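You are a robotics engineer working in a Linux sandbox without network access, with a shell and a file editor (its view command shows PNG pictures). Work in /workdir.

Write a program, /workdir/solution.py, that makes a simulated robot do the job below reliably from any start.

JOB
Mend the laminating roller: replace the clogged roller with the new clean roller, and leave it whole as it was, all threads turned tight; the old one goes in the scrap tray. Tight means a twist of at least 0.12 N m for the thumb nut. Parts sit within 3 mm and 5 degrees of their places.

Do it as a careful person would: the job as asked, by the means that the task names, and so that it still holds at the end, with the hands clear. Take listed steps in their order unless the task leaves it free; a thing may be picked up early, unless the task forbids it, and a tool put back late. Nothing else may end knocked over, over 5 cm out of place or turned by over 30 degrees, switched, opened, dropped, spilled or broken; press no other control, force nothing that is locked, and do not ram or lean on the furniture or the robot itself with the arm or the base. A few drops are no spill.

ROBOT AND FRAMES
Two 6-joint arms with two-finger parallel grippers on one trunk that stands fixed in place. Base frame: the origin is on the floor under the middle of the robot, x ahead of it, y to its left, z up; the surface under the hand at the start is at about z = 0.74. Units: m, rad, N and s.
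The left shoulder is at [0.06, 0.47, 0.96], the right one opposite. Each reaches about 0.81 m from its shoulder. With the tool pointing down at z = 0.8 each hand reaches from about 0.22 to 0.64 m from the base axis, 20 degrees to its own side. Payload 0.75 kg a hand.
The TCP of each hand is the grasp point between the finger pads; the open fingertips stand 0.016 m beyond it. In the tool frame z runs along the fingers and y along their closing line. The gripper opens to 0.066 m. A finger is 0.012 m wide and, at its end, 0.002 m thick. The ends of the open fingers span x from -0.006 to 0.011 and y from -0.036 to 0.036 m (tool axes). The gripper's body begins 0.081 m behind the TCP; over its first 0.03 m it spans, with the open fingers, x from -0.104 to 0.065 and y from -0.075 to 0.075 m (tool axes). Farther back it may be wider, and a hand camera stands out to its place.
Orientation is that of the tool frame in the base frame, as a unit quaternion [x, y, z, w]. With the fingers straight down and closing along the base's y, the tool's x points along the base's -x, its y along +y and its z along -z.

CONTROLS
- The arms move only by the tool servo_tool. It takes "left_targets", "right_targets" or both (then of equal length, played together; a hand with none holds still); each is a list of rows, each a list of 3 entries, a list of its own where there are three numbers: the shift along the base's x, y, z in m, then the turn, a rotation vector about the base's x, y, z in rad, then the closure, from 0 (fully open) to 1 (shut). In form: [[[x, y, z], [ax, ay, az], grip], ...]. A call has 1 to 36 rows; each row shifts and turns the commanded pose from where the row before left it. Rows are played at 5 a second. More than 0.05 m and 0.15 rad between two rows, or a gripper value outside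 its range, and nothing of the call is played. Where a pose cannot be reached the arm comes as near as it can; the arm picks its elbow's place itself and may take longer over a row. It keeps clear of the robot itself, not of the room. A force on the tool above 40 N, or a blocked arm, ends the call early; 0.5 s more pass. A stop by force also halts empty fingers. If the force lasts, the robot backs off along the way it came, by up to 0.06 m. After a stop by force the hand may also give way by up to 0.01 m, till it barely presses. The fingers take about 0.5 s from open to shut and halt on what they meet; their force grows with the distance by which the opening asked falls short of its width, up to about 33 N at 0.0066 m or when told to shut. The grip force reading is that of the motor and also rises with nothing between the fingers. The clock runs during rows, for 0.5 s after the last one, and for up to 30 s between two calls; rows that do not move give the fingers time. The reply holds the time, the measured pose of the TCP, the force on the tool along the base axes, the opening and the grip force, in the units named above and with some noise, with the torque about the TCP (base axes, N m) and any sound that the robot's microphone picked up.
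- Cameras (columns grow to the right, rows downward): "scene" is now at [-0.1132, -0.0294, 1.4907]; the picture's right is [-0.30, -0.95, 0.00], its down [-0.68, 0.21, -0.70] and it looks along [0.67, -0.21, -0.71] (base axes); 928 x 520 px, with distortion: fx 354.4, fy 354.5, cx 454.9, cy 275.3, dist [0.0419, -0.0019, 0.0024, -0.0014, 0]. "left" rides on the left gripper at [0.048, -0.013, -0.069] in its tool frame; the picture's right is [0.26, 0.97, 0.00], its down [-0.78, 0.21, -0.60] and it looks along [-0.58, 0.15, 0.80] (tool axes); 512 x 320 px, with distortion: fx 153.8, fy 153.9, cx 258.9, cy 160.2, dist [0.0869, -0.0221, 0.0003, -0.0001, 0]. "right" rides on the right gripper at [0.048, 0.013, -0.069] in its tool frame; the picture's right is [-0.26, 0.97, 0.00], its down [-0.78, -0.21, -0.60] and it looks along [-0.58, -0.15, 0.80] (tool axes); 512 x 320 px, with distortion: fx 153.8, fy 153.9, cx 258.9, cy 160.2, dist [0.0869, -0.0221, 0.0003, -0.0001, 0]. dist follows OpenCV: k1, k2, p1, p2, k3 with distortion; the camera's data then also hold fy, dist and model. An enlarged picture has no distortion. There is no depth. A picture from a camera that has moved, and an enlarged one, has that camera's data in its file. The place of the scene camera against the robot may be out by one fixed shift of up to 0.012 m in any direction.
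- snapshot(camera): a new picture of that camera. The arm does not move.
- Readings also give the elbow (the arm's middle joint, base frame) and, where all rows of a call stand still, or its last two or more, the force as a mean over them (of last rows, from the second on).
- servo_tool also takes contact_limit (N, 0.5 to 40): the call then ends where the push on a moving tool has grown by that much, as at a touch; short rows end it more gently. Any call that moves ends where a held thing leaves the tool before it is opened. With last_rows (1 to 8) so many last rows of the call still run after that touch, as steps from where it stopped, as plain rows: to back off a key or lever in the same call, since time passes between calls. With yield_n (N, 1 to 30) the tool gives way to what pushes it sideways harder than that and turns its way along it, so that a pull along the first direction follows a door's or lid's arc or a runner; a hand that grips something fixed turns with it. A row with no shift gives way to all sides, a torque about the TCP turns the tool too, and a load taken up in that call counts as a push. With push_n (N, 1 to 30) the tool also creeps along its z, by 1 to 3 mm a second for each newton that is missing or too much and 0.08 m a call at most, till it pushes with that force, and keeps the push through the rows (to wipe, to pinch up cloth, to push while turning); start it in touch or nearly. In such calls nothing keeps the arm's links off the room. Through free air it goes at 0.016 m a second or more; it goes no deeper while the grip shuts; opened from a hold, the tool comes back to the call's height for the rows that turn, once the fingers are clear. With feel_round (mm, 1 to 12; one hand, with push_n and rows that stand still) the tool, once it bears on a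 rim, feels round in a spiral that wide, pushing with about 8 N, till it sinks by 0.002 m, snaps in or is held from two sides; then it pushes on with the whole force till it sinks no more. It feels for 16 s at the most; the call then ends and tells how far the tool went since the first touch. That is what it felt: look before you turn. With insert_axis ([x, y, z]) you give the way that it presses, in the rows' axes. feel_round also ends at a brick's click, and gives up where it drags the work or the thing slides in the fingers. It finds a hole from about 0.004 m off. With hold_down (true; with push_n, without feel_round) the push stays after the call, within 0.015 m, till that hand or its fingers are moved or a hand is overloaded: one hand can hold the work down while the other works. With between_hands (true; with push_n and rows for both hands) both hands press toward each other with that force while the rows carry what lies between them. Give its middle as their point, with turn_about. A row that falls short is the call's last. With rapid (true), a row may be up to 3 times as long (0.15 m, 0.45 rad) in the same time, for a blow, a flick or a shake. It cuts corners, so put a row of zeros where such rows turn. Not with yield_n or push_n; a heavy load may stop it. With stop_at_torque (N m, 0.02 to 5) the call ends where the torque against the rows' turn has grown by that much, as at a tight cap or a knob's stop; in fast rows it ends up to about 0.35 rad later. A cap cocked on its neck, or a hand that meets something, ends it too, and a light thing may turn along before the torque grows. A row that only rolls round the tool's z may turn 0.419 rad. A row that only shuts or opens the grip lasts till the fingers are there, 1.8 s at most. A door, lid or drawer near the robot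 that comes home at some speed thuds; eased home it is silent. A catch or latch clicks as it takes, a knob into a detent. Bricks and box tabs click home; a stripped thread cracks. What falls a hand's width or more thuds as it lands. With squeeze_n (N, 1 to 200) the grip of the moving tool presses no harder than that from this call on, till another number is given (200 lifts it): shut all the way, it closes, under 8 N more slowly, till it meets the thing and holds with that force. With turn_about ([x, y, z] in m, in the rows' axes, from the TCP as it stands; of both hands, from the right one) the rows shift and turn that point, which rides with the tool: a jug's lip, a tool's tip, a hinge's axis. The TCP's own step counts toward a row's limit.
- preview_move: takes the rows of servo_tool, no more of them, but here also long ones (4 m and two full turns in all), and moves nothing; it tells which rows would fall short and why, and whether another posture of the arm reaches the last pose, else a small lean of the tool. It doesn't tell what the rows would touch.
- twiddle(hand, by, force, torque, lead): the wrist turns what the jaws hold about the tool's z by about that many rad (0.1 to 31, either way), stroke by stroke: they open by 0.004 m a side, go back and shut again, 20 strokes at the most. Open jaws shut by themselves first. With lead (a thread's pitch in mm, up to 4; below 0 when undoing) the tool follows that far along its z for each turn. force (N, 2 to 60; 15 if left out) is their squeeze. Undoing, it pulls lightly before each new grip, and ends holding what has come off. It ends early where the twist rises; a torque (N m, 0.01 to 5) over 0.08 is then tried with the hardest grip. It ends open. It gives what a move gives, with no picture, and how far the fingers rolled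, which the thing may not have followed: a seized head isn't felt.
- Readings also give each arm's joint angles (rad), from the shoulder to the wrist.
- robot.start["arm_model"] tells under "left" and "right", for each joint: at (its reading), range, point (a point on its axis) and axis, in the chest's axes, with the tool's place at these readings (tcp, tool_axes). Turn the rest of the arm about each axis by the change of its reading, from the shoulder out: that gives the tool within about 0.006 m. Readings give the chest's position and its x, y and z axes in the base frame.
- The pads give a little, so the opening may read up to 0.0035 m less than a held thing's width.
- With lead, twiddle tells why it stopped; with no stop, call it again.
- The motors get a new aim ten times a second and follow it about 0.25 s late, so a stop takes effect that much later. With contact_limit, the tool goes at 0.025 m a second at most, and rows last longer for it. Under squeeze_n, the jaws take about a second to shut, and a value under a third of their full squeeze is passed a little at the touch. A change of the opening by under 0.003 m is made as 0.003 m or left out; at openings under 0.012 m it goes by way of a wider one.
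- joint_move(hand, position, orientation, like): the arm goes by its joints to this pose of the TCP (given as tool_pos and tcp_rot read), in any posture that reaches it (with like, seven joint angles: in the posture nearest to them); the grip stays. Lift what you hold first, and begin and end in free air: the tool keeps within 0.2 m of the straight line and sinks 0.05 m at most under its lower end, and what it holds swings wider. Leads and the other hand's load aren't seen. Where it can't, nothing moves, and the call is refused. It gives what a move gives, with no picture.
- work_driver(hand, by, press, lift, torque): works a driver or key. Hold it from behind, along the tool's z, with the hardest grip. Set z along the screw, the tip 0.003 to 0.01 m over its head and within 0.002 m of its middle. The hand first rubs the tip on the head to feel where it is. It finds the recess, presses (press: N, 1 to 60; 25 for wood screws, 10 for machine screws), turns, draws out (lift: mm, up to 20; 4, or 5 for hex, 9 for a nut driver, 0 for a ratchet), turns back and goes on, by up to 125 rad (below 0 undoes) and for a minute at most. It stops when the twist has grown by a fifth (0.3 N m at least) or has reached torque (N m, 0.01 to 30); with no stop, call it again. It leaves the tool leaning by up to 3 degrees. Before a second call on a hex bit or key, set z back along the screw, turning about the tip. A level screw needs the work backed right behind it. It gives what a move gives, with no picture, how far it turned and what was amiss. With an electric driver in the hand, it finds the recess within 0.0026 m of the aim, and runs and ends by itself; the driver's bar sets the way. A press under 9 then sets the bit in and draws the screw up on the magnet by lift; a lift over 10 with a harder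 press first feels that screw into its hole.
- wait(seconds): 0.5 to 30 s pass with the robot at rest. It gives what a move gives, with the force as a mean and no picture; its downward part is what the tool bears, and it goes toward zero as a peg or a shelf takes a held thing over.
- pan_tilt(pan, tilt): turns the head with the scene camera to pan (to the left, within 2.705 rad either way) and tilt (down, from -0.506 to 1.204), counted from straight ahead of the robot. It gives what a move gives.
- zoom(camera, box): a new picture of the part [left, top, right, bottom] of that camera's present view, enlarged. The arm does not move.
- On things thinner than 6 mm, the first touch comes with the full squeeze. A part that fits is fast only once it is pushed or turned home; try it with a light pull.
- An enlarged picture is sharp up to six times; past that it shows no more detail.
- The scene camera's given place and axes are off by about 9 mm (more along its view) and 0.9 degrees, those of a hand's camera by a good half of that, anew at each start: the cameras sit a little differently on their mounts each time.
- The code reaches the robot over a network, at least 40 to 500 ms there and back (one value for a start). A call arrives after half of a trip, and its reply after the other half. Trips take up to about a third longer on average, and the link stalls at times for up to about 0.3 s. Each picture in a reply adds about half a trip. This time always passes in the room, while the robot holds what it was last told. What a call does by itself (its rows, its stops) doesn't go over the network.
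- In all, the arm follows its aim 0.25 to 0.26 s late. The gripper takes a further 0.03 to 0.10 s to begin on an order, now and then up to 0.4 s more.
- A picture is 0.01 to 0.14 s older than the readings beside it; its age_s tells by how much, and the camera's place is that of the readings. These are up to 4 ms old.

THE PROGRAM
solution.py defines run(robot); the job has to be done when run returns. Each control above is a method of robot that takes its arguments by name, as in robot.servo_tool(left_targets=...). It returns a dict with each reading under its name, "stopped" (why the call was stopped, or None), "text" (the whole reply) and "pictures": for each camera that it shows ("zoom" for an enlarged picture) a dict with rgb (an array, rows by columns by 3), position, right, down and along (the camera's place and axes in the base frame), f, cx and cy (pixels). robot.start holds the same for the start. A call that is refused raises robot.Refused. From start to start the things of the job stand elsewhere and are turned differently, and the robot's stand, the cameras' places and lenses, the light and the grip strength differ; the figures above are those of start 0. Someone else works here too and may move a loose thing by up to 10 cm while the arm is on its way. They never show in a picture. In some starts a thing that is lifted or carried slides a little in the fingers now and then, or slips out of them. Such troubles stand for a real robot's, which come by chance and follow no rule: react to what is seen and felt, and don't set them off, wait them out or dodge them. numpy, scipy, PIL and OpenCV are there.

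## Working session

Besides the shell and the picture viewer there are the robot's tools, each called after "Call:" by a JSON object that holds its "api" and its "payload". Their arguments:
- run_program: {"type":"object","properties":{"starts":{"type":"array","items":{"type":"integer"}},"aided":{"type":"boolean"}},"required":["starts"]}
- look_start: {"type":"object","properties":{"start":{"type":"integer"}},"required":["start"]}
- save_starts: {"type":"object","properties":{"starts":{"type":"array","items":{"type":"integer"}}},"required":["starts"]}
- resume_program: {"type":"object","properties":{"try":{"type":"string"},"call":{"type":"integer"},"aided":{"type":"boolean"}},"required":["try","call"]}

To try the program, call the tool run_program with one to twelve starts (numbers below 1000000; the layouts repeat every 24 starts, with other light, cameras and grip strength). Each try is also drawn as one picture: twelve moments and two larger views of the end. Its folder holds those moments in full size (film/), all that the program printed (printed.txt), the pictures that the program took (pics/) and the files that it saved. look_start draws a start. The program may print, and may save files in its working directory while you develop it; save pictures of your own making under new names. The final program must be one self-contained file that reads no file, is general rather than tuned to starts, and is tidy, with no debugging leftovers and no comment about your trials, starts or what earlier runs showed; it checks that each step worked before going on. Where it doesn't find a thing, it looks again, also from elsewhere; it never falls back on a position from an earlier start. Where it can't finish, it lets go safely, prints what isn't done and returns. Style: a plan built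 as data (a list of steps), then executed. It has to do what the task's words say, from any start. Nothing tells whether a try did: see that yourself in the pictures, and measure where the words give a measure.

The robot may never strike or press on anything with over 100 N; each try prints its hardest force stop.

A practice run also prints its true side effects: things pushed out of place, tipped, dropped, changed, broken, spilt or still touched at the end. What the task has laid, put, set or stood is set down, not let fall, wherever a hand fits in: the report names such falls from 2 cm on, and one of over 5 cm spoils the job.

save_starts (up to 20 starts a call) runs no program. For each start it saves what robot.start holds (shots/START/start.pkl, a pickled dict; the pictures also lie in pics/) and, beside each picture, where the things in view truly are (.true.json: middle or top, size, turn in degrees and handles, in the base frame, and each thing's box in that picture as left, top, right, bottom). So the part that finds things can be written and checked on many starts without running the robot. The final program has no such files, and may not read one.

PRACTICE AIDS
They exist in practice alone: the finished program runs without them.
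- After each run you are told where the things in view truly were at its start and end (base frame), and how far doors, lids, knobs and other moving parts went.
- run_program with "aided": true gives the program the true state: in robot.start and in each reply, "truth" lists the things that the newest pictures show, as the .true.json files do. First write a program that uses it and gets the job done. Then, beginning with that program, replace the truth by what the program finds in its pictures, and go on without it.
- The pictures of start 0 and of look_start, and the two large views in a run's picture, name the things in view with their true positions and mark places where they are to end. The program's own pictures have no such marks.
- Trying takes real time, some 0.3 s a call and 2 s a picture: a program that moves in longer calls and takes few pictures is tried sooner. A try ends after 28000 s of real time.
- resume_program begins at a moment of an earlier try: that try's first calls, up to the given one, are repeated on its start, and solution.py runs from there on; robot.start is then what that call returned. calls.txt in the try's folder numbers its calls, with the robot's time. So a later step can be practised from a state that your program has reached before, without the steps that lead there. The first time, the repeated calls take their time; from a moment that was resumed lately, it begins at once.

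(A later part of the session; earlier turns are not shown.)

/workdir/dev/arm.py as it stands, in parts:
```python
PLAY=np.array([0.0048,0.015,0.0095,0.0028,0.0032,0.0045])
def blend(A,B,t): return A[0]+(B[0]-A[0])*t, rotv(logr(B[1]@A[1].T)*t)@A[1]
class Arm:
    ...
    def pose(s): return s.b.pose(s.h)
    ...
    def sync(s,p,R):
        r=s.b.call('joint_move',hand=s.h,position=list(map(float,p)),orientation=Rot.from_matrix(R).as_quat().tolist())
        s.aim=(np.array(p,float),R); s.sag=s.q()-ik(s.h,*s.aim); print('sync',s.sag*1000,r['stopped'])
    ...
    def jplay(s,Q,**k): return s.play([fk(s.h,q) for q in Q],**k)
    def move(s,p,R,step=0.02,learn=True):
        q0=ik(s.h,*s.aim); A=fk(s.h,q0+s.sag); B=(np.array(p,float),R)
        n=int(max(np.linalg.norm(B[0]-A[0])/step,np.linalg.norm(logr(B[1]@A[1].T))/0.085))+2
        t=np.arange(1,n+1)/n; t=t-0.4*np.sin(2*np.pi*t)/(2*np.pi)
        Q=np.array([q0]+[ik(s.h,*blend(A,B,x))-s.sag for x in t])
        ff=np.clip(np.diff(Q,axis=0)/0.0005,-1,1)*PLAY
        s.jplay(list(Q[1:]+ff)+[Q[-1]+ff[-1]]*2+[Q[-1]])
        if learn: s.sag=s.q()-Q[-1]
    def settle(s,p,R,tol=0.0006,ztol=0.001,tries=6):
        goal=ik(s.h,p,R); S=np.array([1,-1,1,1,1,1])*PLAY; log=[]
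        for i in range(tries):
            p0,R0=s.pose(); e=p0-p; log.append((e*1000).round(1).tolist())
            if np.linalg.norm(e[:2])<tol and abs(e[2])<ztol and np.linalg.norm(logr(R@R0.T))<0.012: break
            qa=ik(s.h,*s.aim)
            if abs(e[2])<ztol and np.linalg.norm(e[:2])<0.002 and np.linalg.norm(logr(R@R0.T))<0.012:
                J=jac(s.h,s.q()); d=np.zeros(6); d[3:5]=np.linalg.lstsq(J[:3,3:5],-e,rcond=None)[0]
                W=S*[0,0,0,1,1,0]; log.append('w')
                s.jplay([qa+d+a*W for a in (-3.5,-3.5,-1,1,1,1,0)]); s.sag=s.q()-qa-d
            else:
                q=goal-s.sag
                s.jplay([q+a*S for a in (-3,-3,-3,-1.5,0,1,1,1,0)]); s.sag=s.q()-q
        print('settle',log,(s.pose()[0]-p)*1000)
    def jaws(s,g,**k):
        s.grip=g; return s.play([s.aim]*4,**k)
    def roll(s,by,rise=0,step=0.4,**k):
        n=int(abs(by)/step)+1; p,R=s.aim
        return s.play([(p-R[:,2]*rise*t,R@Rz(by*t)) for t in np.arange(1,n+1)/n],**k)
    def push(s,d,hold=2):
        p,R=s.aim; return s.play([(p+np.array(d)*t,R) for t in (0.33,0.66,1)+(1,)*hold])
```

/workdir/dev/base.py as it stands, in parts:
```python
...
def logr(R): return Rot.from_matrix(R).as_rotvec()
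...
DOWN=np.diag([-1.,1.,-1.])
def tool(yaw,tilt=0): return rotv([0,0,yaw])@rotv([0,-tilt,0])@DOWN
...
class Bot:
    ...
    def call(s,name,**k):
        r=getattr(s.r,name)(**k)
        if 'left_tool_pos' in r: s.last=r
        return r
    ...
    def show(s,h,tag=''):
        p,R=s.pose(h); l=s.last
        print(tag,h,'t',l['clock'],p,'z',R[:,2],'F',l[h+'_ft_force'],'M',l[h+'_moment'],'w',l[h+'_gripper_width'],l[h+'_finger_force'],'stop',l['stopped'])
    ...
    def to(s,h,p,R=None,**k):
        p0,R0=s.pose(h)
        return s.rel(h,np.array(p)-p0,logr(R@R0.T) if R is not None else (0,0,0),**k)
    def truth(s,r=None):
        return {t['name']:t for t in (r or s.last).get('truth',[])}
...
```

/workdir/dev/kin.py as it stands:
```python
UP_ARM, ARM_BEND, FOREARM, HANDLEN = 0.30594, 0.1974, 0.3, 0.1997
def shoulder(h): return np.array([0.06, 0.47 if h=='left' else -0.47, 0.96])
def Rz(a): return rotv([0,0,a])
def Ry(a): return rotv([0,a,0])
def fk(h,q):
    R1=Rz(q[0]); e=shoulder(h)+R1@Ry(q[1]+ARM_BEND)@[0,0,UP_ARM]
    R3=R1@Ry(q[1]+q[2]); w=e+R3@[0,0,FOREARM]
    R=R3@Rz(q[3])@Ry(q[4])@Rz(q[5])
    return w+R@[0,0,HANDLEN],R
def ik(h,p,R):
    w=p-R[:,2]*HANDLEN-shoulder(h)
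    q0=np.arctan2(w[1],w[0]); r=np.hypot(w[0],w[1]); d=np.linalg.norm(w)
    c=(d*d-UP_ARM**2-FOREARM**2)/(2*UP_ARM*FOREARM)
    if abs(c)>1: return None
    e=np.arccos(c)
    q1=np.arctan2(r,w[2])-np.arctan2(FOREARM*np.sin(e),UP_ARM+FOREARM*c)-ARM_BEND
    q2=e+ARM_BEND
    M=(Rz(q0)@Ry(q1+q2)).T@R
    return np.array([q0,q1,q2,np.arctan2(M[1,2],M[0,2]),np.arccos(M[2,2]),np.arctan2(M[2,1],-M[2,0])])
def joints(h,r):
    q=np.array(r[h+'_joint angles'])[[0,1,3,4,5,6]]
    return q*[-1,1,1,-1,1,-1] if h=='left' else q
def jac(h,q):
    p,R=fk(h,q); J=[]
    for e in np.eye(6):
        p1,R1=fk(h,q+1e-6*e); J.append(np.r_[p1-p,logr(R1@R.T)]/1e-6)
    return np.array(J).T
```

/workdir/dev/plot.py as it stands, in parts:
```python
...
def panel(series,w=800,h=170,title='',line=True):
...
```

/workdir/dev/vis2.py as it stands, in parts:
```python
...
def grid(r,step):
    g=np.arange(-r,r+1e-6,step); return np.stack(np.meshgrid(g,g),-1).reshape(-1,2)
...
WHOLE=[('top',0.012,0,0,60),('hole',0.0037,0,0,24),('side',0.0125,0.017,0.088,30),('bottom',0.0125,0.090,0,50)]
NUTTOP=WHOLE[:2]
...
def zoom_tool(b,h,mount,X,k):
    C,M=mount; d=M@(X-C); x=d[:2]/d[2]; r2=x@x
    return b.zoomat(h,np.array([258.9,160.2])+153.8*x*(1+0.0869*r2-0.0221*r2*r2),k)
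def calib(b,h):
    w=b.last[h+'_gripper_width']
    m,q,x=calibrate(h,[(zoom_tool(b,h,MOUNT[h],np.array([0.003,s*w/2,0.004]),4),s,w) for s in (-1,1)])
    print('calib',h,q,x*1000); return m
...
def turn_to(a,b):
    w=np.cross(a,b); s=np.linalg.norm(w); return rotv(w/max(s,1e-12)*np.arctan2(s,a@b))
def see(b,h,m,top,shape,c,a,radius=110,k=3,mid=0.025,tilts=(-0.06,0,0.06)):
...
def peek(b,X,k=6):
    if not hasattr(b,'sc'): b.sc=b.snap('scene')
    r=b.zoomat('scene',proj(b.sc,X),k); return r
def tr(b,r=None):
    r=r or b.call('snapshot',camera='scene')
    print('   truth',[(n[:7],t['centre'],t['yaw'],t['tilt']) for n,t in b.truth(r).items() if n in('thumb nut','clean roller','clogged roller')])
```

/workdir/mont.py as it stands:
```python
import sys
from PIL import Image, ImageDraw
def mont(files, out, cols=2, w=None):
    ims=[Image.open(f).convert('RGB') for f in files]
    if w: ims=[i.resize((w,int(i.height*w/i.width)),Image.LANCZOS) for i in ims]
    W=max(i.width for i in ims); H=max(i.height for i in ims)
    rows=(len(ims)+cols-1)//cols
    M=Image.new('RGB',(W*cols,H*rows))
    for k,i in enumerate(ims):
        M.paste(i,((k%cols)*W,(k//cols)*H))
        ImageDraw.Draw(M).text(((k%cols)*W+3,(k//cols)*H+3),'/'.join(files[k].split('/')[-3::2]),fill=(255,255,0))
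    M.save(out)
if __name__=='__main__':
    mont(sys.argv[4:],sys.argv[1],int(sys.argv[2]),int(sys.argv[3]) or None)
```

```bash
cd /workdir; cat > dev/e8.py <<'E'
def run(robot):
    b=Bot(robot); h='right'; log={}
    b.to('left',[0.3,0.3,1.1]); A=Arm(b,h); A.sync(b.pose(h)[0],DOWN)
    A.move(np.array([0.06,-0.47,0.92])+0.55*np.array([np.cos(.7),np.sin(.7),0]),tool(0.7))
    q0=ik(h,*A.aim); w=np.array([0,0,0,0,0,0.06])
    for j,st in ((1,0.003),(2,0.003),(4,0.0015)):
        L=[]
        for k in list(range(0,12))+list(range(12,-12,-1))+list(range(-12,6)):
            q=q0.copy(); q[j]+=k*st; A.jplay([q+w,q-w,q]); L.append((k*st,A.q()-q0,joints(h,b.last)-q0,A.pose()[0]))
        log[j]=L
    pickle.dump(log,open('log.pkl','wb'))
E
cat dev/base.py dev/kin.py dev/vis.py dev/vis2.py dev/arm.py dev/e8.py > solution.py; cat dev/plot.py
```

```text
import numpy as np, cv2
COL=[(200,60,20),(20,120,240),(30,160,30),(30,30,220),(160,40,160),(0,0,0)]
def panel(series,w=800,h=170,title='',line=True):
    im=np.full((h,w,3),255,np.uint8)
    S=[(np.arange(len(s)),np.array(s)) if np.ndim(s)==1 else (np.array(s[0]),np.array(s[1])) for s in series]
    x0,x1=min(s[0].min() for s in S),max(s[0].max() for s in S); y0,y1=min(s[1].min() for s in S),max(s[1].max() for s in S)
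    x1+=1e-9;y1+=1e-9
    fx=lambda x:(60+(x-x0)/(x1-x0)*(w-70)).astype(int); fy=lambda y:(h-15-(y-y0)/(y1-y0)*(h-25)).astype(int)
    for y in np.linspace(y0,y1,5):
        yy=int(fy(np.array(y))); cv2.line(im,(60,yy),(w,yy),(220,220,220)); cv2.putText(im,'%.4g'%y,(0,yy+4),0,0.36,(0,0,0))
    for x in np.linspace(x0,x1,6):
        cv2.putText(im,'%.4g'%x,(int(fx(np.array(x)))-20,h-2),0,0.36,(0,0,0))
    for k,(x,y) in enumerate(S):
        P=np.c_[fx(x),fy(y)].astype(np.int32)
        if line: cv2.polylines(im,[P],False,COL[k%6],1,cv2.LINE_AA)
        for p in P: cv2.circle(im,tuple(int(a) for a in p),2,COL[k%6],-1)
    cv2.putText(im,title,(70,12),0,0.45,(0,0,0))
    return im
def grid(P,cols,out='/tmp/m.png'):
    while len(P)%cols: P.append(np.zeros_like(P[0]))
    cv2.imwrite(out,np.vstack([np.hstack(P[i:i+cols]) for i in range(0,len(P),cols)]))
```

Call:
{"api": "run_program", "payload": {"starts": [1], "aided": true}}

```text
start 1: the program ran to its end; ended at 204 s after 165 calls; force stops 0; side effects: none; picture: runs/014_start1/film.png
truly, at the start (base frame, m): clean roller middle [0.544, 0.01, 0.777], turned 169.0 degrees; thumb nut middle [0.425, -0.03, 0.853], turned -90.0 degrees; clogged roller middle [0.425, -0.03, 0.807], turned -90.0 degrees; scrap top [0.35, 0.09, 0.744], turned -90.0 degrees; scrap tray middle [0.35, 0.09, 0.756], turned -90.0 degrees; roller stand middle [0.515, 0.09, 0.755], turned -90.0 degrees; roller leaflet middle [0.691, -0.135, 0.873], turned -94.0 degrees; silicone cup middle [0.305, -0.49, 0.77], turned -90.0 degrees; gasket middle [0.465, -0.455, 0.749], turned -90.0 degrees
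truly, at the end (base frame, m): clean roller middle [0.544, 0.01, 0.777], turned 169.0 degrees; thumb nut middle [0.425, -0.03, 0.853], turned -90.0 degrees; clogged roller middle [0.425, -0.03, 0.807], turned -90.0 degrees; scrap top [0.35, 0.09, 0.744], turned -90.0 degrees; roller leaflet middle [0.691, -0.135, 0.873], turned -94.0 degrees; roller stand middle [0.515, 0.09, 0.755], turned -90.0 degrees; scrap tray middle [0.35, 0.09, 0.756], turned -90.0 degrees; gasket middle [0.465, -0.455, 0.749], turned -90.0 degrees; rag middle [0.569, 0.599, 0.963], its own corners [[0.404, 0.768, 0.964], [0.401, 0.445, 0.963], [0.724, 0.436, 0.964], [0.727, 0.76, 0.963]], 100% lying open; silicone cup middle [0.305, -0.49, 0.77], turned -90.0 degrees
sync [ 0.5475 11.8519  7.1125  0.1845 -3.3453 -3.4756] None
```

```bash
cd /workdir; cat > /tmp/a.py <<'E'
import pickle,numpy as np,sys
sys.path.insert(0,'dev'); from plot import *
P=[]
for d in ('013_start1','014_start1'):
    L=pickle.load(open(f'runs/{d}/log.pkl','rb'))
    for j in (1,2,4):
        c=np.array([l[0] for l in L[j]])*1000; Q=np.array([l[2] for l in L[j]])*1000
        P.append(panel([(c,Q[:,k]-Q[0,k]) for k in (1,2,4)],500,300,f'{d} cmd joint {j}: sh blue, el orange, wr green'))
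grid(P,3)
E
python3 /tmp/a.py
```

```text
(no output)
```

View /tmp/m.png

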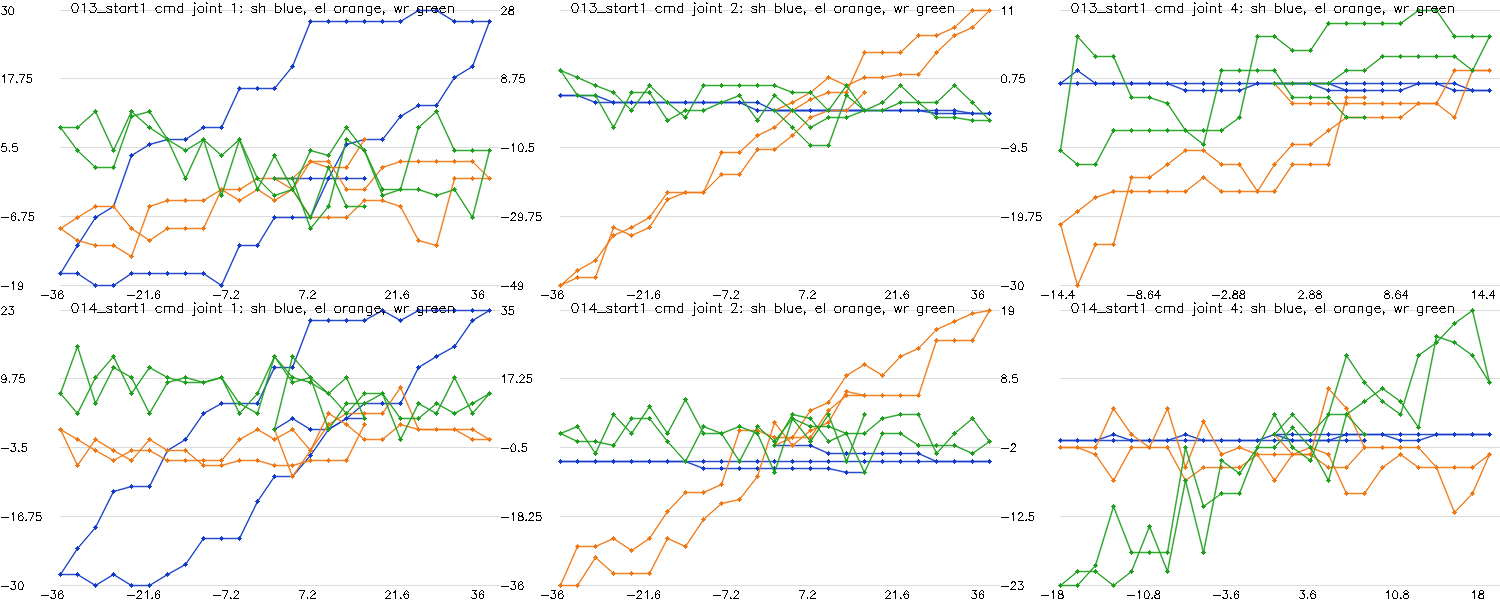

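```bash
cd /workdir; python3 - <<'E'
s=open('dev/arm.py').read()
a=s.index('    def settle'); b=s.index('    def jaws')
s=s[:a]+'''    def settle(s,p,R,tol=0.0006,ztol=0.001,rtol=0.015,tries=10,wig=0.05):
        W=np.r_[[1/0.0002]*3,[1/0.01]*3]; log=[]
        for i in range(tries+1):
            p0,R0=s.pose(); e=np.r_[p-p0,logr(R@R0.T)]; log.append((e[:3]*1000).round(1).tolist())
            if i==tries or np.linalg.norm(e[:2])<tol and abs(e[2])<ztol and np.linalg.norm(e[3:])<rtol: break
            J=jac(s.h,s.q())
            for free in ([2,3,4,5],[0,2,3,4,5],[1,2,3,4,5],[0,1,2,3,4,5]):
                d=np.zeros(6); d[free]=np.linalg.lstsq(J[:,free]*W[:,None],e*W,rcond=None)[0]
                if np.linalg.norm((J@d-e)[3:])<0.75*rtol: break
            log.append(free[:2])
            q=ik(s.h,*s.aim)+d*0.8; k=np.clip(d/0.001,-1,1)*PLAY; w=np.r_[0,0,0,0,0,wig]
            s.jplay([q+k+w,q+k-w,q+k,q] if free[0]<2 else [q+k+w,q+k-w,q])
        s.sag=s.q()-ik(s.h,*s.aim); s.log=log
        return i
'''+s[b:]
s=s.replace('PLAY=np.array([0.0048,0.015,0.0095,0.0028,0.0032,0.0045])','PLAY=np.array([0.006,0.014,0.003,0.002,0.002,0.004])')
open('dev/arm.py','w').write(s)
E
cat > dev/e9.py <<'E'
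def run(robot):
    b=Bot(robot); h='right'; rng=np.random.default_rng(0); np.set_printoptions(precision=1)
    b.to('left',[0.3,0.3,1.1]); A=Arm(b,h); A.sync(b.pose(h)[0],DOWN)
    P=np.array([0.06,-0.47,0.92])+0.56*np.array([np.cos(.7),np.sin(.7),0]); R=tool(0.7)
    A.move(P,R)
    for wig in (0.05,0):
        for i in range(7):
            p=P+rng.uniform(-1,1,3)*0.005
            A.move(p+[0,0,0.02],R); A.move(p,R); n=A.settle(p,R,wig=wig); print(wig,n,A.log)
            D=[]
            for a in (2.6,-5.2,5.2,-2.6):
                A.roll(a); D.append((A.pose()[0]-p)*1000)
            print('    rolls',*D)
E
cat dev/base.py dev/kin.py dev/vis.py dev/vis2.py dev/arm.py dev/e9.py > solution.py
```

```text
(no output)
```

Call:
{"api": "run_program", "payload": {"starts": [1,5], "aided": true}}

```text
start 1: the program ran to its end; ended at 270 s after 137 calls; force stops 0; side effects: none; picture: runs/015_start1/film.png
truly, at the start (base frame, m): clean roller middle [0.544, 0.01, 0.777], turned 169.0 degrees; thumb nut middle [0.425, -0.03, 0.853], turned -90.0 degrees; clogged roller middle [0.425, -0.03, 0.807], turned -90.0 degrees; scrap top [0.35, 0.09, 0.744], turned -90.0 degrees; scrap tray middle [0.35, 0.09, 0.756], turned -90.0 degrees; roller stand middle [0.515, 0.09, 0.755], turned -90.0 degrees; roller leaflet middle [0.691, -0.135, 0.873], turned -94.0 degrees; silicone cup middle [0.305, -0.49, 0.77], turned -90.0 degrees; gasket middle [0.465, -0.455, 0.749], turned -90.0 degrees
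truly, at the end (base frame, m): clean roller middle [0.544, 0.01, 0.777], turned 169.0 degrees; thumb nut middle [0.425, -0.03, 0.853], turned -90.0 degrees; clogged roller middle [0.425, -0.03, 0.807], turned -90.0 degrees; scrap top [0.35, 0.09, 0.744], turned -90.0 degrees; roller leaflet middle [0.691, -0.135, 0.873], turned -94.0 degrees; roller stand middle [0.515, 0.09, 0.755], turned -90.0 degrees; scrap tray middle [0.35, 0.09, 0.756], turned -90.0 degrees; gasket middle [0.465, -0.455, 0.749], turned -90.0 degrees; rag middle [0.569, 0.599, 0.963], its own corners [[0.404, 0.768, 0.964], [0.401, 0.445, 0.963], [0.724, 0.436, 0.964], [0.727, 0.76, 0.963]], 100% lying open; silicone cup middle [0.305, -0.49, 0.77], turned -90.0 degrees
.2]]
    rolls [ 0.1 -0.2 -1.3] [-0.7 -0.9 -1.9] [-0.3 -0.3 -0.4] [-0.4 -0.1 -0.2]
0.05 1 [[-0.0, -1.4, 2.6], [2, 3], [0.5, 0.2, 0.3]]
    rolls [-0.6  0.2 -1.6] [-1.2 -0.4 -0.5] [-1.6 -0.8 -1.1] [-1.   0.2 -0.5]
0.05 2 [[-0.0, -1.7, -6.5], [2, 3], [-1.0, -0.7, -2.8], [2, 3], [-0.2, -0.3, 0.9]]
    rolls [-0.3 -0.4 -4.1] [-1.2 -1.7 -5.1] [-0.3 -1.  -5.5] [-1.7 -1.2 -5.4]
0.05 9 [[0.8, -3.1, 0.1], [0, 2], [-1.5, 2.9, -0.0], [0, 2], [2.1, -2.3, 0.8], [0, 2], [-2.1, 1.7, 0.1], [2, 3], [0.3, -0.4, -2.5], [2, 3], [-0.4, -0.6, 0.5], [2, 3], [-0.0, 0.8, 0.3], [2, 3], [0.5, -0.0, -1.3], [2, 3], [0.4, 0.3, 1.6], [2, 3], [-0.0, -0.1, 0.1]]
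    rolls [0.2 0.  0.4] [ 0.2  0.1 -0.7] [ 0.4  0.1 -0.6] [-0.3  0.5  1. ]
0.05 0 [[0.1, 0.1, -0.5]]
    rolls [-0.8 -1.2 -0.8] [ 0.1 -0.6  0.5] [-0.6 -1.  -0. ] [-1.  -1.1 -1.4]
0.05 8 [[1.2, -2.7, -3.4], [0, 2], [-3.4, 0.6, -1.9], [2, 3], [1.1, 0.3, 2.0], [2, 3], [0.2, 0.8, 0.1], [2, 3], [0.6, 0.2, 0.2], [2, 3], [0.7, -0.3, -0.3], [2, 3], [-1.9, -0.8, -0.6], [2, 3], [1.0, 0.2, -0.5], [2, 3], [0.0, -0.0, 0.7]]
    rolls [-0.3  0.  -1.7] [ 1.  -0.2 -0.6] [-0.3  0.2 -1. ] [-0.2  0.4 -0.9]
0 5 [[-1.0, 0.1, -0.6], [2, 3], [0.3, -0.0, 1.5], [2, 3], [0.4, 0.2, 1.3], [2, 3], [1.0, 0.4, 0.6], [2, 3], [-0.6, -0.1, -0.5], [2, 3], [0.3, 0.5, 0.2]]
    rolls [ 0.8 -0.2 -1.9] [ 0.6 -0.5  1.1] [-0.2 -0.7 -0.5] [ 0.4 -0.4  3.1]
0 10 [[1.7, -3.0, -0.9], [0, 2], [-2.3, 2.4, 0.5], [0, 2], [2.1, -1.9, -0.3], [0, 2], [-1.3, 0.7, -0.7], [2, 3], [-0.3, 0.9, -2.4], [2, 3], [-1.3, -0.6, -2.4], [2, 3], [0.1, -1.0, 1.0], [2, 3], [-0.5, -1.0, 1.5], [2, 3], [0.8, 1.5, 1.2], [2, 3], [-0.7, 0.2, 1.1], [2, 3], [1.3, 0.5, 1.0]]
    rolls [-0.8  0.5 -3.9] [-0.1 -0.2 -2.2] [-1.2  0.5 -2.8] [-2.6 -1.1 -2.9]
0 2 [[-0.6, 0.6, 1.9], [2, 3], [-1.5, -1.0, -3.3], [2, 3], [0.3, -0.1, 0.8]]
    rolls [-0.6 -0.  -4.4] [-0.6 -1.  -4.2] [-0.2  0.4 -3.8] [-0.8 -0.2 -2.5]
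0 2 [[-1.0, -1.5, 1.1], [2, 3], [0.7, 0.6, -0.3], [2, 3], [0.2, 0.2, -0.5]]
    rolls [ 0.9  0.1 -1.6] [ 0.8 -0.6  0.8] [1.4 0.5 1.9] [ 0.3 -0.4  2.6]
0 1 [[-0.1, -0.7, -1.0], [2, 3], [0.0, 0.5, -0.7]]
    rolls [-0.9 -0.2 -1. ] [ 1.4 -0.4 -0.3] [ 0.4  0.4 -0.4] [-0.2 -0.6  2.7]
0 2 [[-1.6, 3.2, 4.0], [0, 2], [1.9, -0.7, 1.0], [2, 3], [0.5, 0.1, 0.4]]
    rolls [-0.7 -0.3 -1.7] [ 0.5 -0.6 -0.3] [-0.2 -0.1 -0.3] [-0.2 -0.3  2.6]
0 3 [[0.3, -0.6, -4.3], [2, 3], [-0.1, -0.2, -4.2], [2, 3], [-0.7, -0.9, -2.2], [2, 3], [0.1, 0.1, -0.8]]
    rolls [ 0.5  0.6 -0.8] [ 0.6 -1.5 -3.8] [ 0.9 -0.2 -2.4] [-0.5 -1.1 -1. ]

start 5: the program ran to its end; ended at 295 s after 154 calls; force stops 0; side effects: none; picture: runs/015_start5/film.png
truly, at the start (base frame, m): clean roller middle [0.539, 0.0, 0.777], turned 158.0 degrees; thumb nut middle [0.425, -0.03, 0.853], turned -90.0 degrees; clogged roller middle [0.425, -0.03, 0.807], turned -90.0 degrees; scrap top [0.35, 0.09, 0.744], turned -90.0 degrees; scrap tray middle [0.35, 0.09, 0.756], turned -90.0 degrees; roller stand middle [0.515, 0.09, 0.755], turned -90.0 degrees
truly, at the end (base frame, m): clean roller middle [0.539, 0.0, 0.777], turned 158.0 degrees; thumb nut middle [0.425, -0.03, 0.853], turned -90.0 degrees; clogged roller middle [0.425, -0.03, 0.807], turned -90.0 degrees; scrap top [0.35, 0.09, 0.744], turned -90.0 degrees; roller leaflet middle [0.729, -0.06, 0.873], turned -90.0 degrees; roller stand middle [0.515, 0.09, 0.755], turned -90.0 degrees; scrap tray middle [0.35, 0.09, 0.756], turned -90.0 degrees; gasket middle [0.465, -0.455, 0.749], turned -90.0 degrees; rag middle [0.569, 0.599, 0.963], its own corners [[0.404, 0.768, 0.964], [0.401, 0.445, 0.963], [0.724, 0.436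, 0.964], [0.727, 0.76, 0.963]], 100% lying open
8, 0.2, 0.6], [2, 3], [1.4, 0.5, 0.5], [2, 3], [-0.4, -0.5, -3.3], [2, 3], [-1.3, -1.4, -1.6], [2, 3], [-0.3, 0.3, -0.2]]
    rolls [-0.4 -0.8 -3.5] [ 0.3  0.7 -0.1] [-1.2 -1.1 -4.9] [-1.2 -1.1 -3.4]
0.05 1 [[-1.5, 0.1, -0.8], [2, 3], [-0.0, -0.3, -0.8]]
    rolls [ 0.1  0.5 -1.4] [-1.5 -1.1 -1.7] [ 0.5 -0.2 -1. ] [-1.2 -0.4 -1.2]
0.05 8 [[-0.1, -0.0, -1.6], [2, 3], [-0.4, -0.6, -0.6], [2, 3], [0.8, 0.9, 2.9], [2, 3], [0.8, 0.2, -0.9], [2, 3], [-0.9, -0.7, -0.1], [2, 3], [1.1, 0.6, 0.2], [2, 3], [-1.2, -0.4, 0.2], [2, 3], [0.4, 0.3, -1.2], [2, 3], [0.3, 0.5, -0.1]]
    rolls [-0.3  0.  -0.3] [ 0.  -0.4  0.9] [ 0.5 -0.1  0.5] [-0.9 -0.4  0.1]
0.05 3 [[-0.1, -1.8, 1.2], [2, 3], [-0.9, -0.5, 1.0], [2, 3], [1.5, 1.0, 1.0], [2, 3], [-0.3, -0.3, 0.7]]
    rolls [ 0.5 -0.1 -3.1] [ 0.7 -0.2 -1.3] [-0.3 -0.1 -3.4] [ 0.2  0.8 -1.2]
0 5 [[-0.7, -0.3, -0.7], [2, 3], [-0.5, -1.2, -0.3], [2, 3], [-0.6, 0.3, 0.9], [2, 3], [1.0, -0.1, 0.9], [2, 3], [0.5, 1.1, 0.6], [2, 3], [-0.2, 0.1, 0.6]]
    rolls [-0.9 -0.8 -1.8] [-0.4 -0.9 -1.4] [-0.5 -0.4 -0.9] [ 0.3  0.5 -0.8]
0 10 [[-1.8, -1.4, -4.0], [2, 3], [-0.5, -0.3, -2.6], [2, 3], [-1.0, -0.7, -2.0], [2, 3], [1.1, 0.9, -0.6], [2, 3], [-1.4, -0.4, -0.5], [2, 3], [0.8, 0.7, 1.3], [2, 3], [-0.3, -0.9, 2.9], [2, 3], [1.6, 0.7, 2.9], [2, 3], [-0.5, -0.1, -5.0], [2, 3], [-0.4, -0.1, 2.2], [2, 3], [0.3, 0.4, 2.1]]
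    rolls [0.  0.  1.3] [1.2 1.2 1.5] [ 0.6  0.5 -0.6] [-0.6  0.4 -1.1]
0 0 [[0.4, 0.0, -0.9]]
    rolls [-0.1 -0.1 -0.6] [-1.  -1.   2.1] [0.6 0.4 2.8] [-0.7 -0.2  0.2]
0 10 [[-2.7, -0.7, 0.1], [1, 2], [-0.3, -0.4, -1.6], [2, 3], [1.1, 0.7, 4.1], [2, 3], [2.1, 2.4, 3.7], [2, 3], [-0.8, -0.9, -1.0], [2, 3], [-1.4, -0.5, -3.0], [2, 3], [-0.6, -1.5, -1.4], [2, 3], [0.6, 0.9, -1.6], [2, 3], [0.3, -0.2, 2.4], [2, 3], [0.2, 0.5, 2.2], [2, 3], [1.4, 1.1, 2.1]]
    rolls [-0.7 -0.8  1.7] [-1.4 -1.3 -0.7] [-0.4 -0.2  2.3] [-0.7 -0.2  1.8]
0 1 [[-0.9, -1.3, -3.3], [2, 3], [0.0, -0.6, 0.3]]
    rolls [ 0.2 -0.6  0.3] [1.2 0.3 2.2] [1.2 0.3 2.7] [0.1 0.5 2. ]
0 7 [[-0.3, 0.2, 2.9], [2, 3], [2.2, 0.9, 1.2], [2, 3], [-0.5, -1.0, -1.2], [2, 3], [0.1, 0.8, -1.4], [2, 3], [-1.4, -1.1, -2.7], [2, 3], [1.0, 0.6, 0.1], [2, 3], [-1.0, 0.4, 0.1], [2, 3], [-0.2, -0.3, 0.0]]
    rolls [-0.1  0.6  0.2] [-0.4 -0.2 -1. ] [1.1 1.2 0.7] [0.4 1.1 0.7]
0 4 [[-2.6, 1.0, -1.2], [2, 3], [0.4, 1.2, 0.5], [2, 3], [-0.2, -0.0, 1.0], [2, 3], [0.7, 0.2, -0.5], [2, 3], [0.1, 0.3, 0.7]]
    rolls [-0.7 -0.1 -1. ] [ 0.  -0.2 -0.8] [0.5 0.6 0.9] [-0.3 -0.9 -0.2]
```

```bash
cd /workdir
python3 - <<'E'
s=open('dev/arm.py').read()
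s=s.replace("q=ik(s.h,*s.aim)+d*0.8; k=np.clip(d/0.001,-1,1)*PLAY;","q=ik(s.h,*s.aim)+d*(0.8 if np.linalg.norm(e[:3])>0.003 else 0.55); k=np.clip(d/0.001,-1,1)*PLAY*0.75;")
s=s.replace("tol=0.0006,ztol=0.001,rtol=0.015","tol=0.001,ztol=0.0013,rtol=0.02")
open('dev/arm.py','w').write(s)
E
cat > dev/e6.py <<'E'
def run(robot):
    b=Bot(robot); out=[]; np.set_printoptions(precision=2)
    N=np.array(b.truth()['thumb nut']['centre'])+[0,0,0.007]; N0=N
    h='left' if N[1]>0 else 'right'; o='right' if h=='left' else 'left'; sg=1 if h=='left' else -1
    b.to(o,[0.28,-0.28*sg,1.1]); b.call('pan_tilt',pan=0,tilt=0.85)
    d=N-shoulder(h); yaw=np.arctan2(d[1],d[0]); A=Arm(b,h)
    A.sync(b.pose(h)[0],DOWN)
    A.move([N[0],N[1],0.91],tool(yaw))
    m=calib(b,h); a=np.array([0,0,1.])
    for up in (0.03,0.004):
        R=turn_to(np.array([0,0,1.]),a)@tool(yaw)
        A.move(N+a*up,R); A.settle(N+a*up,R)
        N,a=see(b,h,m,NUTTOP,WHOLE,N,a)
    np.set_printoptions(precision=4)
    b.show(h); print(A.sag)
    R=turn_to(np.array([0,0,1.]),a)@tool(yaw)@Rz(2.6)
    A.roll(2.6); b.show(h,'wound')
    for i in range(14):
        print('settle',A.settle(N+a*0.004-R[:,0]*0.001,R))
        A.jaws(1,squeeze_n=200); b.show(h,'shut')
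        if i==0:
            for k in range(6): A.roll(-0.04); b.show(h,'break')
            tr(b)
            A.roll(-4.96); 
        else: A.roll(-5.2)
        b.show(h,'turned')
        z0=A.pose()[0][2]
        A.push([0,0,0.014]); b.show(h,'pull'); tr(b)
        if A.pose()[0][2]>z0+0.004 or b.last[h+'_gripper_width']<0.015: break
        A.push([0,0,-0.014+0.0008]); 
        A.jaws(0.45); b.show(h,'open')
        A.roll(5.2); b.show(h,'wound')
        N,a2=see(b,h,m,NUTTOP,NUTTOP,N+a*0.0008,a,radius=40,tilts=(0,))
    peek(b,N0)
    zoom_tool(b,h,m,np.array([0,0,0.02]),3)
    pickle.dump((h,m,N,a,R,A.aim,A.sag,N0,yaw),open('state.pkl','wb'))
E
cat dev/base.py dev/kin.py dev/vis.py dev/vis2.py dev/arm.py dev/e6.py > solution.py
```

```text
(no output)
```

Call:
{"api": "run_program", "payload": {"starts": [1], "aided": true}}

```text
start 1: the program ran to its end; ended at 147 s after 100 calls; force stops 0; side effects: lr nut is still touched; picture: runs/016_start1/film.png
truly, at the start (base frame, m): clean roller middle [0.544, 0.01, 0.777], turned 169.0 degrees; thumb nut middle [0.425, -0.03, 0.853], turned -90.0 degrees; clogged roller middle [0.425, -0.03, 0.807], turned -90.0 degrees; scrap top [0.35, 0.09, 0.744], turned -90.0 degrees; scrap tray middle [0.35, 0.09, 0.756], turned -90.0 degrees; roller stand middle [0.515, 0.09, 0.755], turned -90.0 degrees; roller leaflet middle [0.691, -0.135, 0.873], turned -94.0 degrees; silicone cup middle [0.305, -0.49, 0.77], turned -90.0 degrees; gasket middle [0.465, -0.455, 0.749], turned -90.0 degrees
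truly, at the end (base frame, m): clean roller middle [0.544, 0.01, 0.777], turned 169.0 degrees; thumb nut middle [0.426, -0.03, 0.872], turned 146.0 degrees; clogged roller middle [0.425, -0.03, 0.807], turned -90.0 degrees; scrap top [0.35, 0.09, 0.744], turned -90.0 degrees; scrap tray middle [0.35, 0.09, 0.756], turned -90.0 degrees; roller stand middle [0.515, 0.09, 0.755], turned -90.0 degrees; roller leaflet middle [0.691, -0.135, 0.873], turned -94.0 degrees; gasket middle [0.465, -0.455, 0.749], turned -90.0 degrees
-0.0375  0.8695] z [ 0.0034 -0.0655 -0.9978] F [-0.4, 1.5, -0.6] M [0.0, 0.06, 0.02] w 0.0226 31.3 stop None
turned right t 113.6 [ 0.426  -0.0353  0.8705] z [ 0.0022 -0.0625 -0.998 ] F [0.7, 2.4, -0.2] M [0.13, 0.05, -0.08] w 0.0223 30.3 stop None
pull right t 115.2 [ 0.4258 -0.0353  0.871 ] z [-0.0013 -0.0651 -0.9979] F [-2.3, -1.1, -16.6] M [0.18, -0.13, -0.04] w 0.0223 31.2 stop None
   truth [('clean r', [0.544, 0.01, 0.777], 169.0, 0), ('thumb n', [0.425, -0.03, 0.858], -91.0, 0), ('clogged', [0.425, -0.03, 0.807], -90.0, 0)]
open right t 118.5 [ 0.4263 -0.0357  0.8716] z [ 0.003  -0.0664 -0.9978] F [-1.2, 0.0, -0.2] M [0.02, 0.07, 0.0] w 0.0363 0.0 stop None
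wound right t 121.9 [ 0.4281 -0.0363  0.8699] z [ 0.0053 -0.0613 -0.9981] F [5.9, 5.8, 0.1] M [-0.02, 0.08, 0.04] w 0.0363 0.1 stop None
see tool [2.2342 0.346  1.8373] [ -2.1932   0.6197 -57.2547] 0.82 0.77 world [428.7862 -34.2592 867.9375] [-0.0195  1.2547 57.2863]
settle 3
shut right t 127.4 [ 0.4286 -0.0348  0.872 ] z [ 0.0059 -0.0529 -0.9986] F [4.3, 6.4, 1.9] M [-0.08, 0.21, 0.03] w 0.0226 31.0 stop None
turned right t 130.8 [ 0.4284 -0.0349  0.8728] z [ 0.0062 -0.0517 -0.9986] F [5.2, 5.6, 1.8] M [0.12, 0.1, -0.05] w 0.0223 30.8 stop None
pull right t 132.4 [ 0.428  -0.0346  0.8735] z [ 0.0014 -0.0585 -0.9983] F [-3.2, -2.6, -17.1] M [0.15, -0.15, -0.06] w 0.0223 31.3 stop None
   truth [('clean r', [0.544, 0.01, 0.777], 169.0, 0), ('thumb n', [0.425, -0.03, 0.859], -152.0, 0), ('clogged', [0.425, -0.03, 0.807], -90.0, 0)]
open right t 135.7 [ 0.4285 -0.0349  0.8721] z [ 0.0067 -0.0536 -0.9985] F [3.5, 4.8, -0.7] M [0.01, 0.03, -0.03] w 0.0363 0.1 stop None
wound right t 139.1 [ 0.4283 -0.0353  0.8718] z [ 0.0086 -0.0559 -0.9984] F [4.7, 5.5, 0.3] M [-0.06, 0.02, 0.01] w 0.0363 0.1 stop None
see tool [1.6271 0.3375 2.8187] [  0.6055   1.2166 -57.2839] 0.74 0.76 world [428.8973 -33.9    868.9036] [ 0.7978  3.623  57.1798]
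settle 0
shut right t 141.2 [ 0.4281 -0.0365  0.8721] z [ 0.0026 -0.0583 -0.9983] F [-1.9, -3.1, 0.1] M [-0.05, -0.16, 0.01] w 0.0226 30.9 stop None
turned right t 144.7 [ 0.427  -0.0346  0.8724] z [ 0.0053 -0.0579 -0.9983] F [-1.5, -1.1, -0.7] M [0.02, -0.05, -0.01] w 0.0226 30.9 stop None
pull right t 146.3 [ 0.4276 -0.0351  0.8851] z [ 0.0018 -0.0605 -0.9982] F [-0.4, 0.3, -0.4] M [0.0, 0.01, -0.04] w 0.0226 31.1 stop None
   truth [('clean r', [0.544, 0.01, 0.777], 169.0, 0), ('thumb n', [0.426, -0.03, 0.872], 146.0, 1), ('clogged', [0.425, -0.03, 0.807], -90.0, 0)]
```

```bash
cd /workdir; cut -c1-200 runs/016_start1/printed.txt | grep -v '^wound\|^open' | sed "s/('clean r.*'thumb n',//; s/, ('clogged.*//; s/ stop None//; s/right //"; tail -3 runs/016_start1/calls.txt; ls runs/016_start1/pics | tail -4; python3 mont.py /tmp/p.png 2 700 runs/016_start1/pics/099_zoom.png runs/016_start1/pics/100_zoom.png runs/016_start1/fit02.png runs/016_start1/fit07.png
```

```text
sync [-0.06 10.82  8.53 -0.11 -6.54 -4.05] None
calib 0.9423076923076923 [-4.74  0.49 -2.87  1.43 -3.62 -0.8 ]
see tool [ 1.6  -6.43 28.81] [ -2.23   1.98 -57.22] 0.88 0.92 world [429.59 -35.64 861.02] [-0.2   3.19 57.21]
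see tool [-1.42  1.03  5.22] [ -0.15  -0.08 -57.3 ] 0.89 0.95 world [429.22 -34.25 860.69] [ 0.03  3.3  57.2 ]
 t 18.3 [ 0.4291 -0.0357  0.866 ] z [ 0.0023 -0.0564 -0.9984] F [-2.9, -2.1, -1.0] M [-0.03, -0.03, 0.04] w 0.066 0.0
[ 0.0007  0.0194  0.0064 -0.0001  0.0053 -0.0078]
settle 1
shut t 24.1 [ 0.4286 -0.0344  0.8647] z [ 0.0016 -0.0512 -0.9987] F [-1.7, -1.7, -0.3] M [0.13, 0.0, -0.02] w 0.0223 31.6
break t 24.9 [ 0.4285 -0.0344  0.8647] z [ 0.0022 -0.0511 -0.9987] F [-0.3, 0.5, -0.6] M [0.08, 0.04, -0.27] w 0.0223 31.2
break t 25.7 [ 0.4285 -0.0344  0.8647] z [ 0.0034 -0.0511 -0.9987] F [1.7, 3.4, 2.0] M [-0.04, 0.24, -0.28] w 0.0223 30.9
break t 26.5 [ 0.4285 -0.0344  0.8647] z [ 0.0015 -0.051  -0.9987] F [1.1, 1.5, 2.1] M [-0.06, 0.2, -0.29] w 0.0223 31.3
break t 27.3 [ 0.4285 -0.0344  0.8647] z [ 0.0011 -0.0495 -0.9988] F [0.5, 2.1, 0.1] M [0.02, 0.13, -0.25] w 0.0223 30.6
break t 28.1 [ 0.4285 -0.0344  0.8647] z [ 0.0007 -0.0509 -0.9987] F [-0.3, 1.1, 0.4] M [0.02, 0.08, -0.27] w 0.0223 31.3
break t 28.9 [ 0.4285 -0.0343  0.8648] z [ 0.0018 -0.0509 -0.9987] F [-4.4, -3.8, 0.5] M [0.11, -0.02, -0.2] w 0.0223 31.2
   truth [ [0.425, -0.03, 0.853], -77.0, 0)
turned t 32.4 [ 0.429  -0.0347  0.8651] z [ 0.0021 -0.0503 -0.9987] F [1.2, 1.9, 3.1] M [0.07, -0.05, -0.06] w 0.0223 30.9
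pull t 34.0 [ 0.429  -0.0346  0.8653] z [-0.0027 -0.0572 -0.9984] F [-2.9, -2.7, -14.5] M [0.17, -0.16, -0.05] w 0.0223 31.0
   truth [ [0.425, -0.03, 0.854], -152.0, 0)
see tool [-0.4763 -0.7192  3.4719] [  0.0487  -0.5666 -57.2972] 0.83 0.85 world [427.8186 -36.0667 861.0552] [-0.5513  3.4603 57.1928]
settle 2
shut t 45.3 [ 0.4282 -0.0365  0.8652] z [-0.0048 -0.062  -0.9981] F [2.0, 1.4, 0.1] M [-0.08, 0.11, 0.02] w 0.0226 30.6
turned t 48.7 [ 0.4269 -0.0351  0.8657] z [ 0.0009 -0.0565 -0.9984] F [0.7, 1.5, 2.0] M [0.13, -0.05, -0.08] w 0.0223 31.2
pull t 50.3 [ 0.4267 -0.0351  0.8661] z [-0.0041 -0.0615 -0.9981] F [-1.8, -1.8, -14.7] M [0.11, -0.16, -0.01] w 0.0223 31.1
   truth [ [0.425, -0.03, 0.855], 147.0, 0)
see tool [-0.0784  0.7247  3.756 ] [  0.0726  -0.6579 -57.2962] 0.86 0.86 world [428.0946 -35.9011 861.7589] [-0.4767  3.4854 57.1919]
settle 2
shut t 61.5 [ 0.4281 -0.0366  0.8666] z [-0.0008 -0.0637 -0.998 ] F [4.9, 6.5, 2.2] M [-0.08, -0.01, -0.06] w 0.0223 31.5
turned t 64.9 [ 0.4269 -0.0349  0.8675] z [-0.002  -0.0631 -0.998 ] F [0.2, 1.2, 0.7] M [0.12, -0.05, -0.03] w 0.0226 30.9
pull t 66.5 [ 0.4269 -0.0348  0.8678] z [-0.0086 -0.0703 -0.9975] F [-3.6, -2.9, -16.9] M [0.14, -0.11, -0.07] w 0.0223 31.2
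   truth [ [0.425, -0.03, 0.856], 87.0, 0)
see tool [0.822  0.8053 0.1796] [ -0.7007  -0.4484 -57.294 ] 0.87 0.86 world [427.8161 -36.4196 862.7671] [-0.2485  3.4107 57.1979]
settle 1
shut t 76.4 [ 0.428  -0.0376  0.8659] z [-0.0054 -0.0704 -0.9975] F [5.0, 4.5, 0.0] M [-0.1, -0.05, 0.02] w 0.0226 30.6
turned t 79.8 [ 0.4264 -0.035   0.867 ] z [-0.0031 -0.0693 -0.9976] F [-1.8, -1.3, 0.2] M [0.18, -0.09, -0.08] w 0.0223 30.7
pull t 81.4 [ 0.426  -0.0351  0.8675] z [-0.0118 -0.0769 -0.997 ] F [-3.5, -2.1, -12.7] M [0.15, -0.1, -0.01] w 0.0223 30.9
   truth [ [0.425, -0.03, 0.856], 29.0, 0)
see tool [ 1.0041  0.6711 -0.0452] [ -0.734   -0.7072 -57.2909] 0.93 0.92 world [428.0101 -35.7034 863.1754] [-0.4243  3.4925 57.1919]
settle 3
shut t 93.7 [ 0.4282 -0.0369  0.8682] z [-0.0054 -0.0705 -0.9975] F [3.7, 2.9, 0.1] M [-0.13, 0.14, 0.03] w 0.0226 31.0
turned t 97.2 [ 0.4266 -0.0349  0.869 ] z [-0.0052 -0.0677 -0.9977] F [4.1, 5.0, 0.1] M [0.03, -0.12, -0.07] w 0.0223 31.5
pull t 98.8 [ 0.4263 -0.0347  0.8696] z [-0.0096 -0.0765 -0.997 ] F [-3.7, -4.5, -18.4] M [0.17, -0.11, -0.05] w 0.0223 30.8
   truth [ [0.425, -0.03, 0.857], -31.0, 0)
see tool [ 0.7155 -0.2532  2.6425] [ -0.7256  -0.3788 -57.2942] 0.87 0.88 world [427.8486 -36.2511 864.3103] [-0.3307  3.5523 57.1888]
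settle 2
shut t 110.0 [ 0.428  -0.0375  0.8695] z [ 0.0034 -0.0655 -0.9978] F [-0.4, 1.5, -0.6] M [0.0, 0.06, 0.02] w 0.0226 31.3
turned t 113.6 [ 0.426  -0.0353  0.8705] z [ 0.0022 -0.0625 -0.998 ] F [0.7, 2.4, -0.2] M [0.13, 0.05, -0.08] w 0.0223 30.3
pull t 115.2 [ 0.4258 -0.0353  0.871 ] z [-0.0013 -0.0651 -0.9979] F [-2.3, -1.1, -16.6] M [0.18, -0.13, -0.04] w 0.0223 31.2
   truth [ [0.425, -0.03, 0.858], -91.0, 0)
see tool [2.2342 0.346  1.8373] [ -2.1932   0.6197 -57.2547] 0.82 0.77 world [428.7862 -34.2592 867.9375] [-0.0195  1.2547 57.2863]
settle 3
shut t 127.4 [ 0.4286 -0.0348  0.872 ] z [ 0.0059 -0.0529 -0.9986] F [4.3, 6.4, 1.9] M [-0.08, 0.21, 0.03] w 0.0226 31.0
turned t 130.8 [ 0.4284 -0.0349  0.8728] z [ 0.0062 -0.0517 -0.9986] F [5.2, 5.6, 1.8] M [0.12, 0.1, -0.05] w 0.0223 30.8
pull t 132.4 [ 0.428  -0.0346  0.8735] z [ 0.0014 -0.0585 -0.9983] F [-3.2, -2.6, -17.1] M [0.15, -0.15, -0.06] w 0.0223 31.3
   truth [ [0.425, -0.03, 0.859], -152.0, 0)
see tool [1.6271 0.3375 2.8187] [  0.6055   1.2166 -57.2839] 0.74 0.76 world [428.8973 -33.9    868.9036] [ 0.7978  3.623  57.1798]
settle 0
shut t 141.2 [ 0.4281 -0.0365  0.8721] z [ 0.0026 -0.0583 -0.9983] F [-1.9, -3.1, 0.1] M [-0.05, -0.16, 0.01] w 0.0226 30.9
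turned t 144.7 [ 0.427  -0.0346  0.8724] z [ 0.0053 -0.0579 -0.9983] F [-1.5, -1.1, -0.7] M [0.02, -0.05, -0.01] w 0.0226 30.9
pull t 146.3 [ 0.4276 -0.0351  0.8851] z [ 0.0018 -0.0605 -0.9982] F [-0.4, 0.3, -0.4] M [0.0, 0.01, -0.04] w 0.0226 31.1
   truth [ [0.426, -0.03, 0.872], 146.0, 1)
98 146.5 s snapshot
99 146.7 s zoom
100 146.8 s zoom
117_zoom.json
117_zoom.png
118_zoom.json
118_zoom.pngTraceback (most recent call last):
  File "/workdir/mont.py", line 14, in <module>
    mont(sys.argv[4:],sys.argv[1],int(sys.argv[2]),int(sys.argv[3]) or None)
    ~~~~^^^^^^^^^^^^^^^^^^^^^^^^^^^^^^^^^^^^^^^^^^^^^^^^^^^^^^^^^^^^^^^^^^^^
  File "/workdir/mont.py", line 4, in mont
    ims=[Image.open(f).convert('RGB') for f in files]
         ~~~~~~~~~~^^^
    fp = builtins.open(filename, "rb")
FileNotFoundError: [Errno 2] No such file or directory: 'runs/016_start1/pics/099_zoom.png'
```

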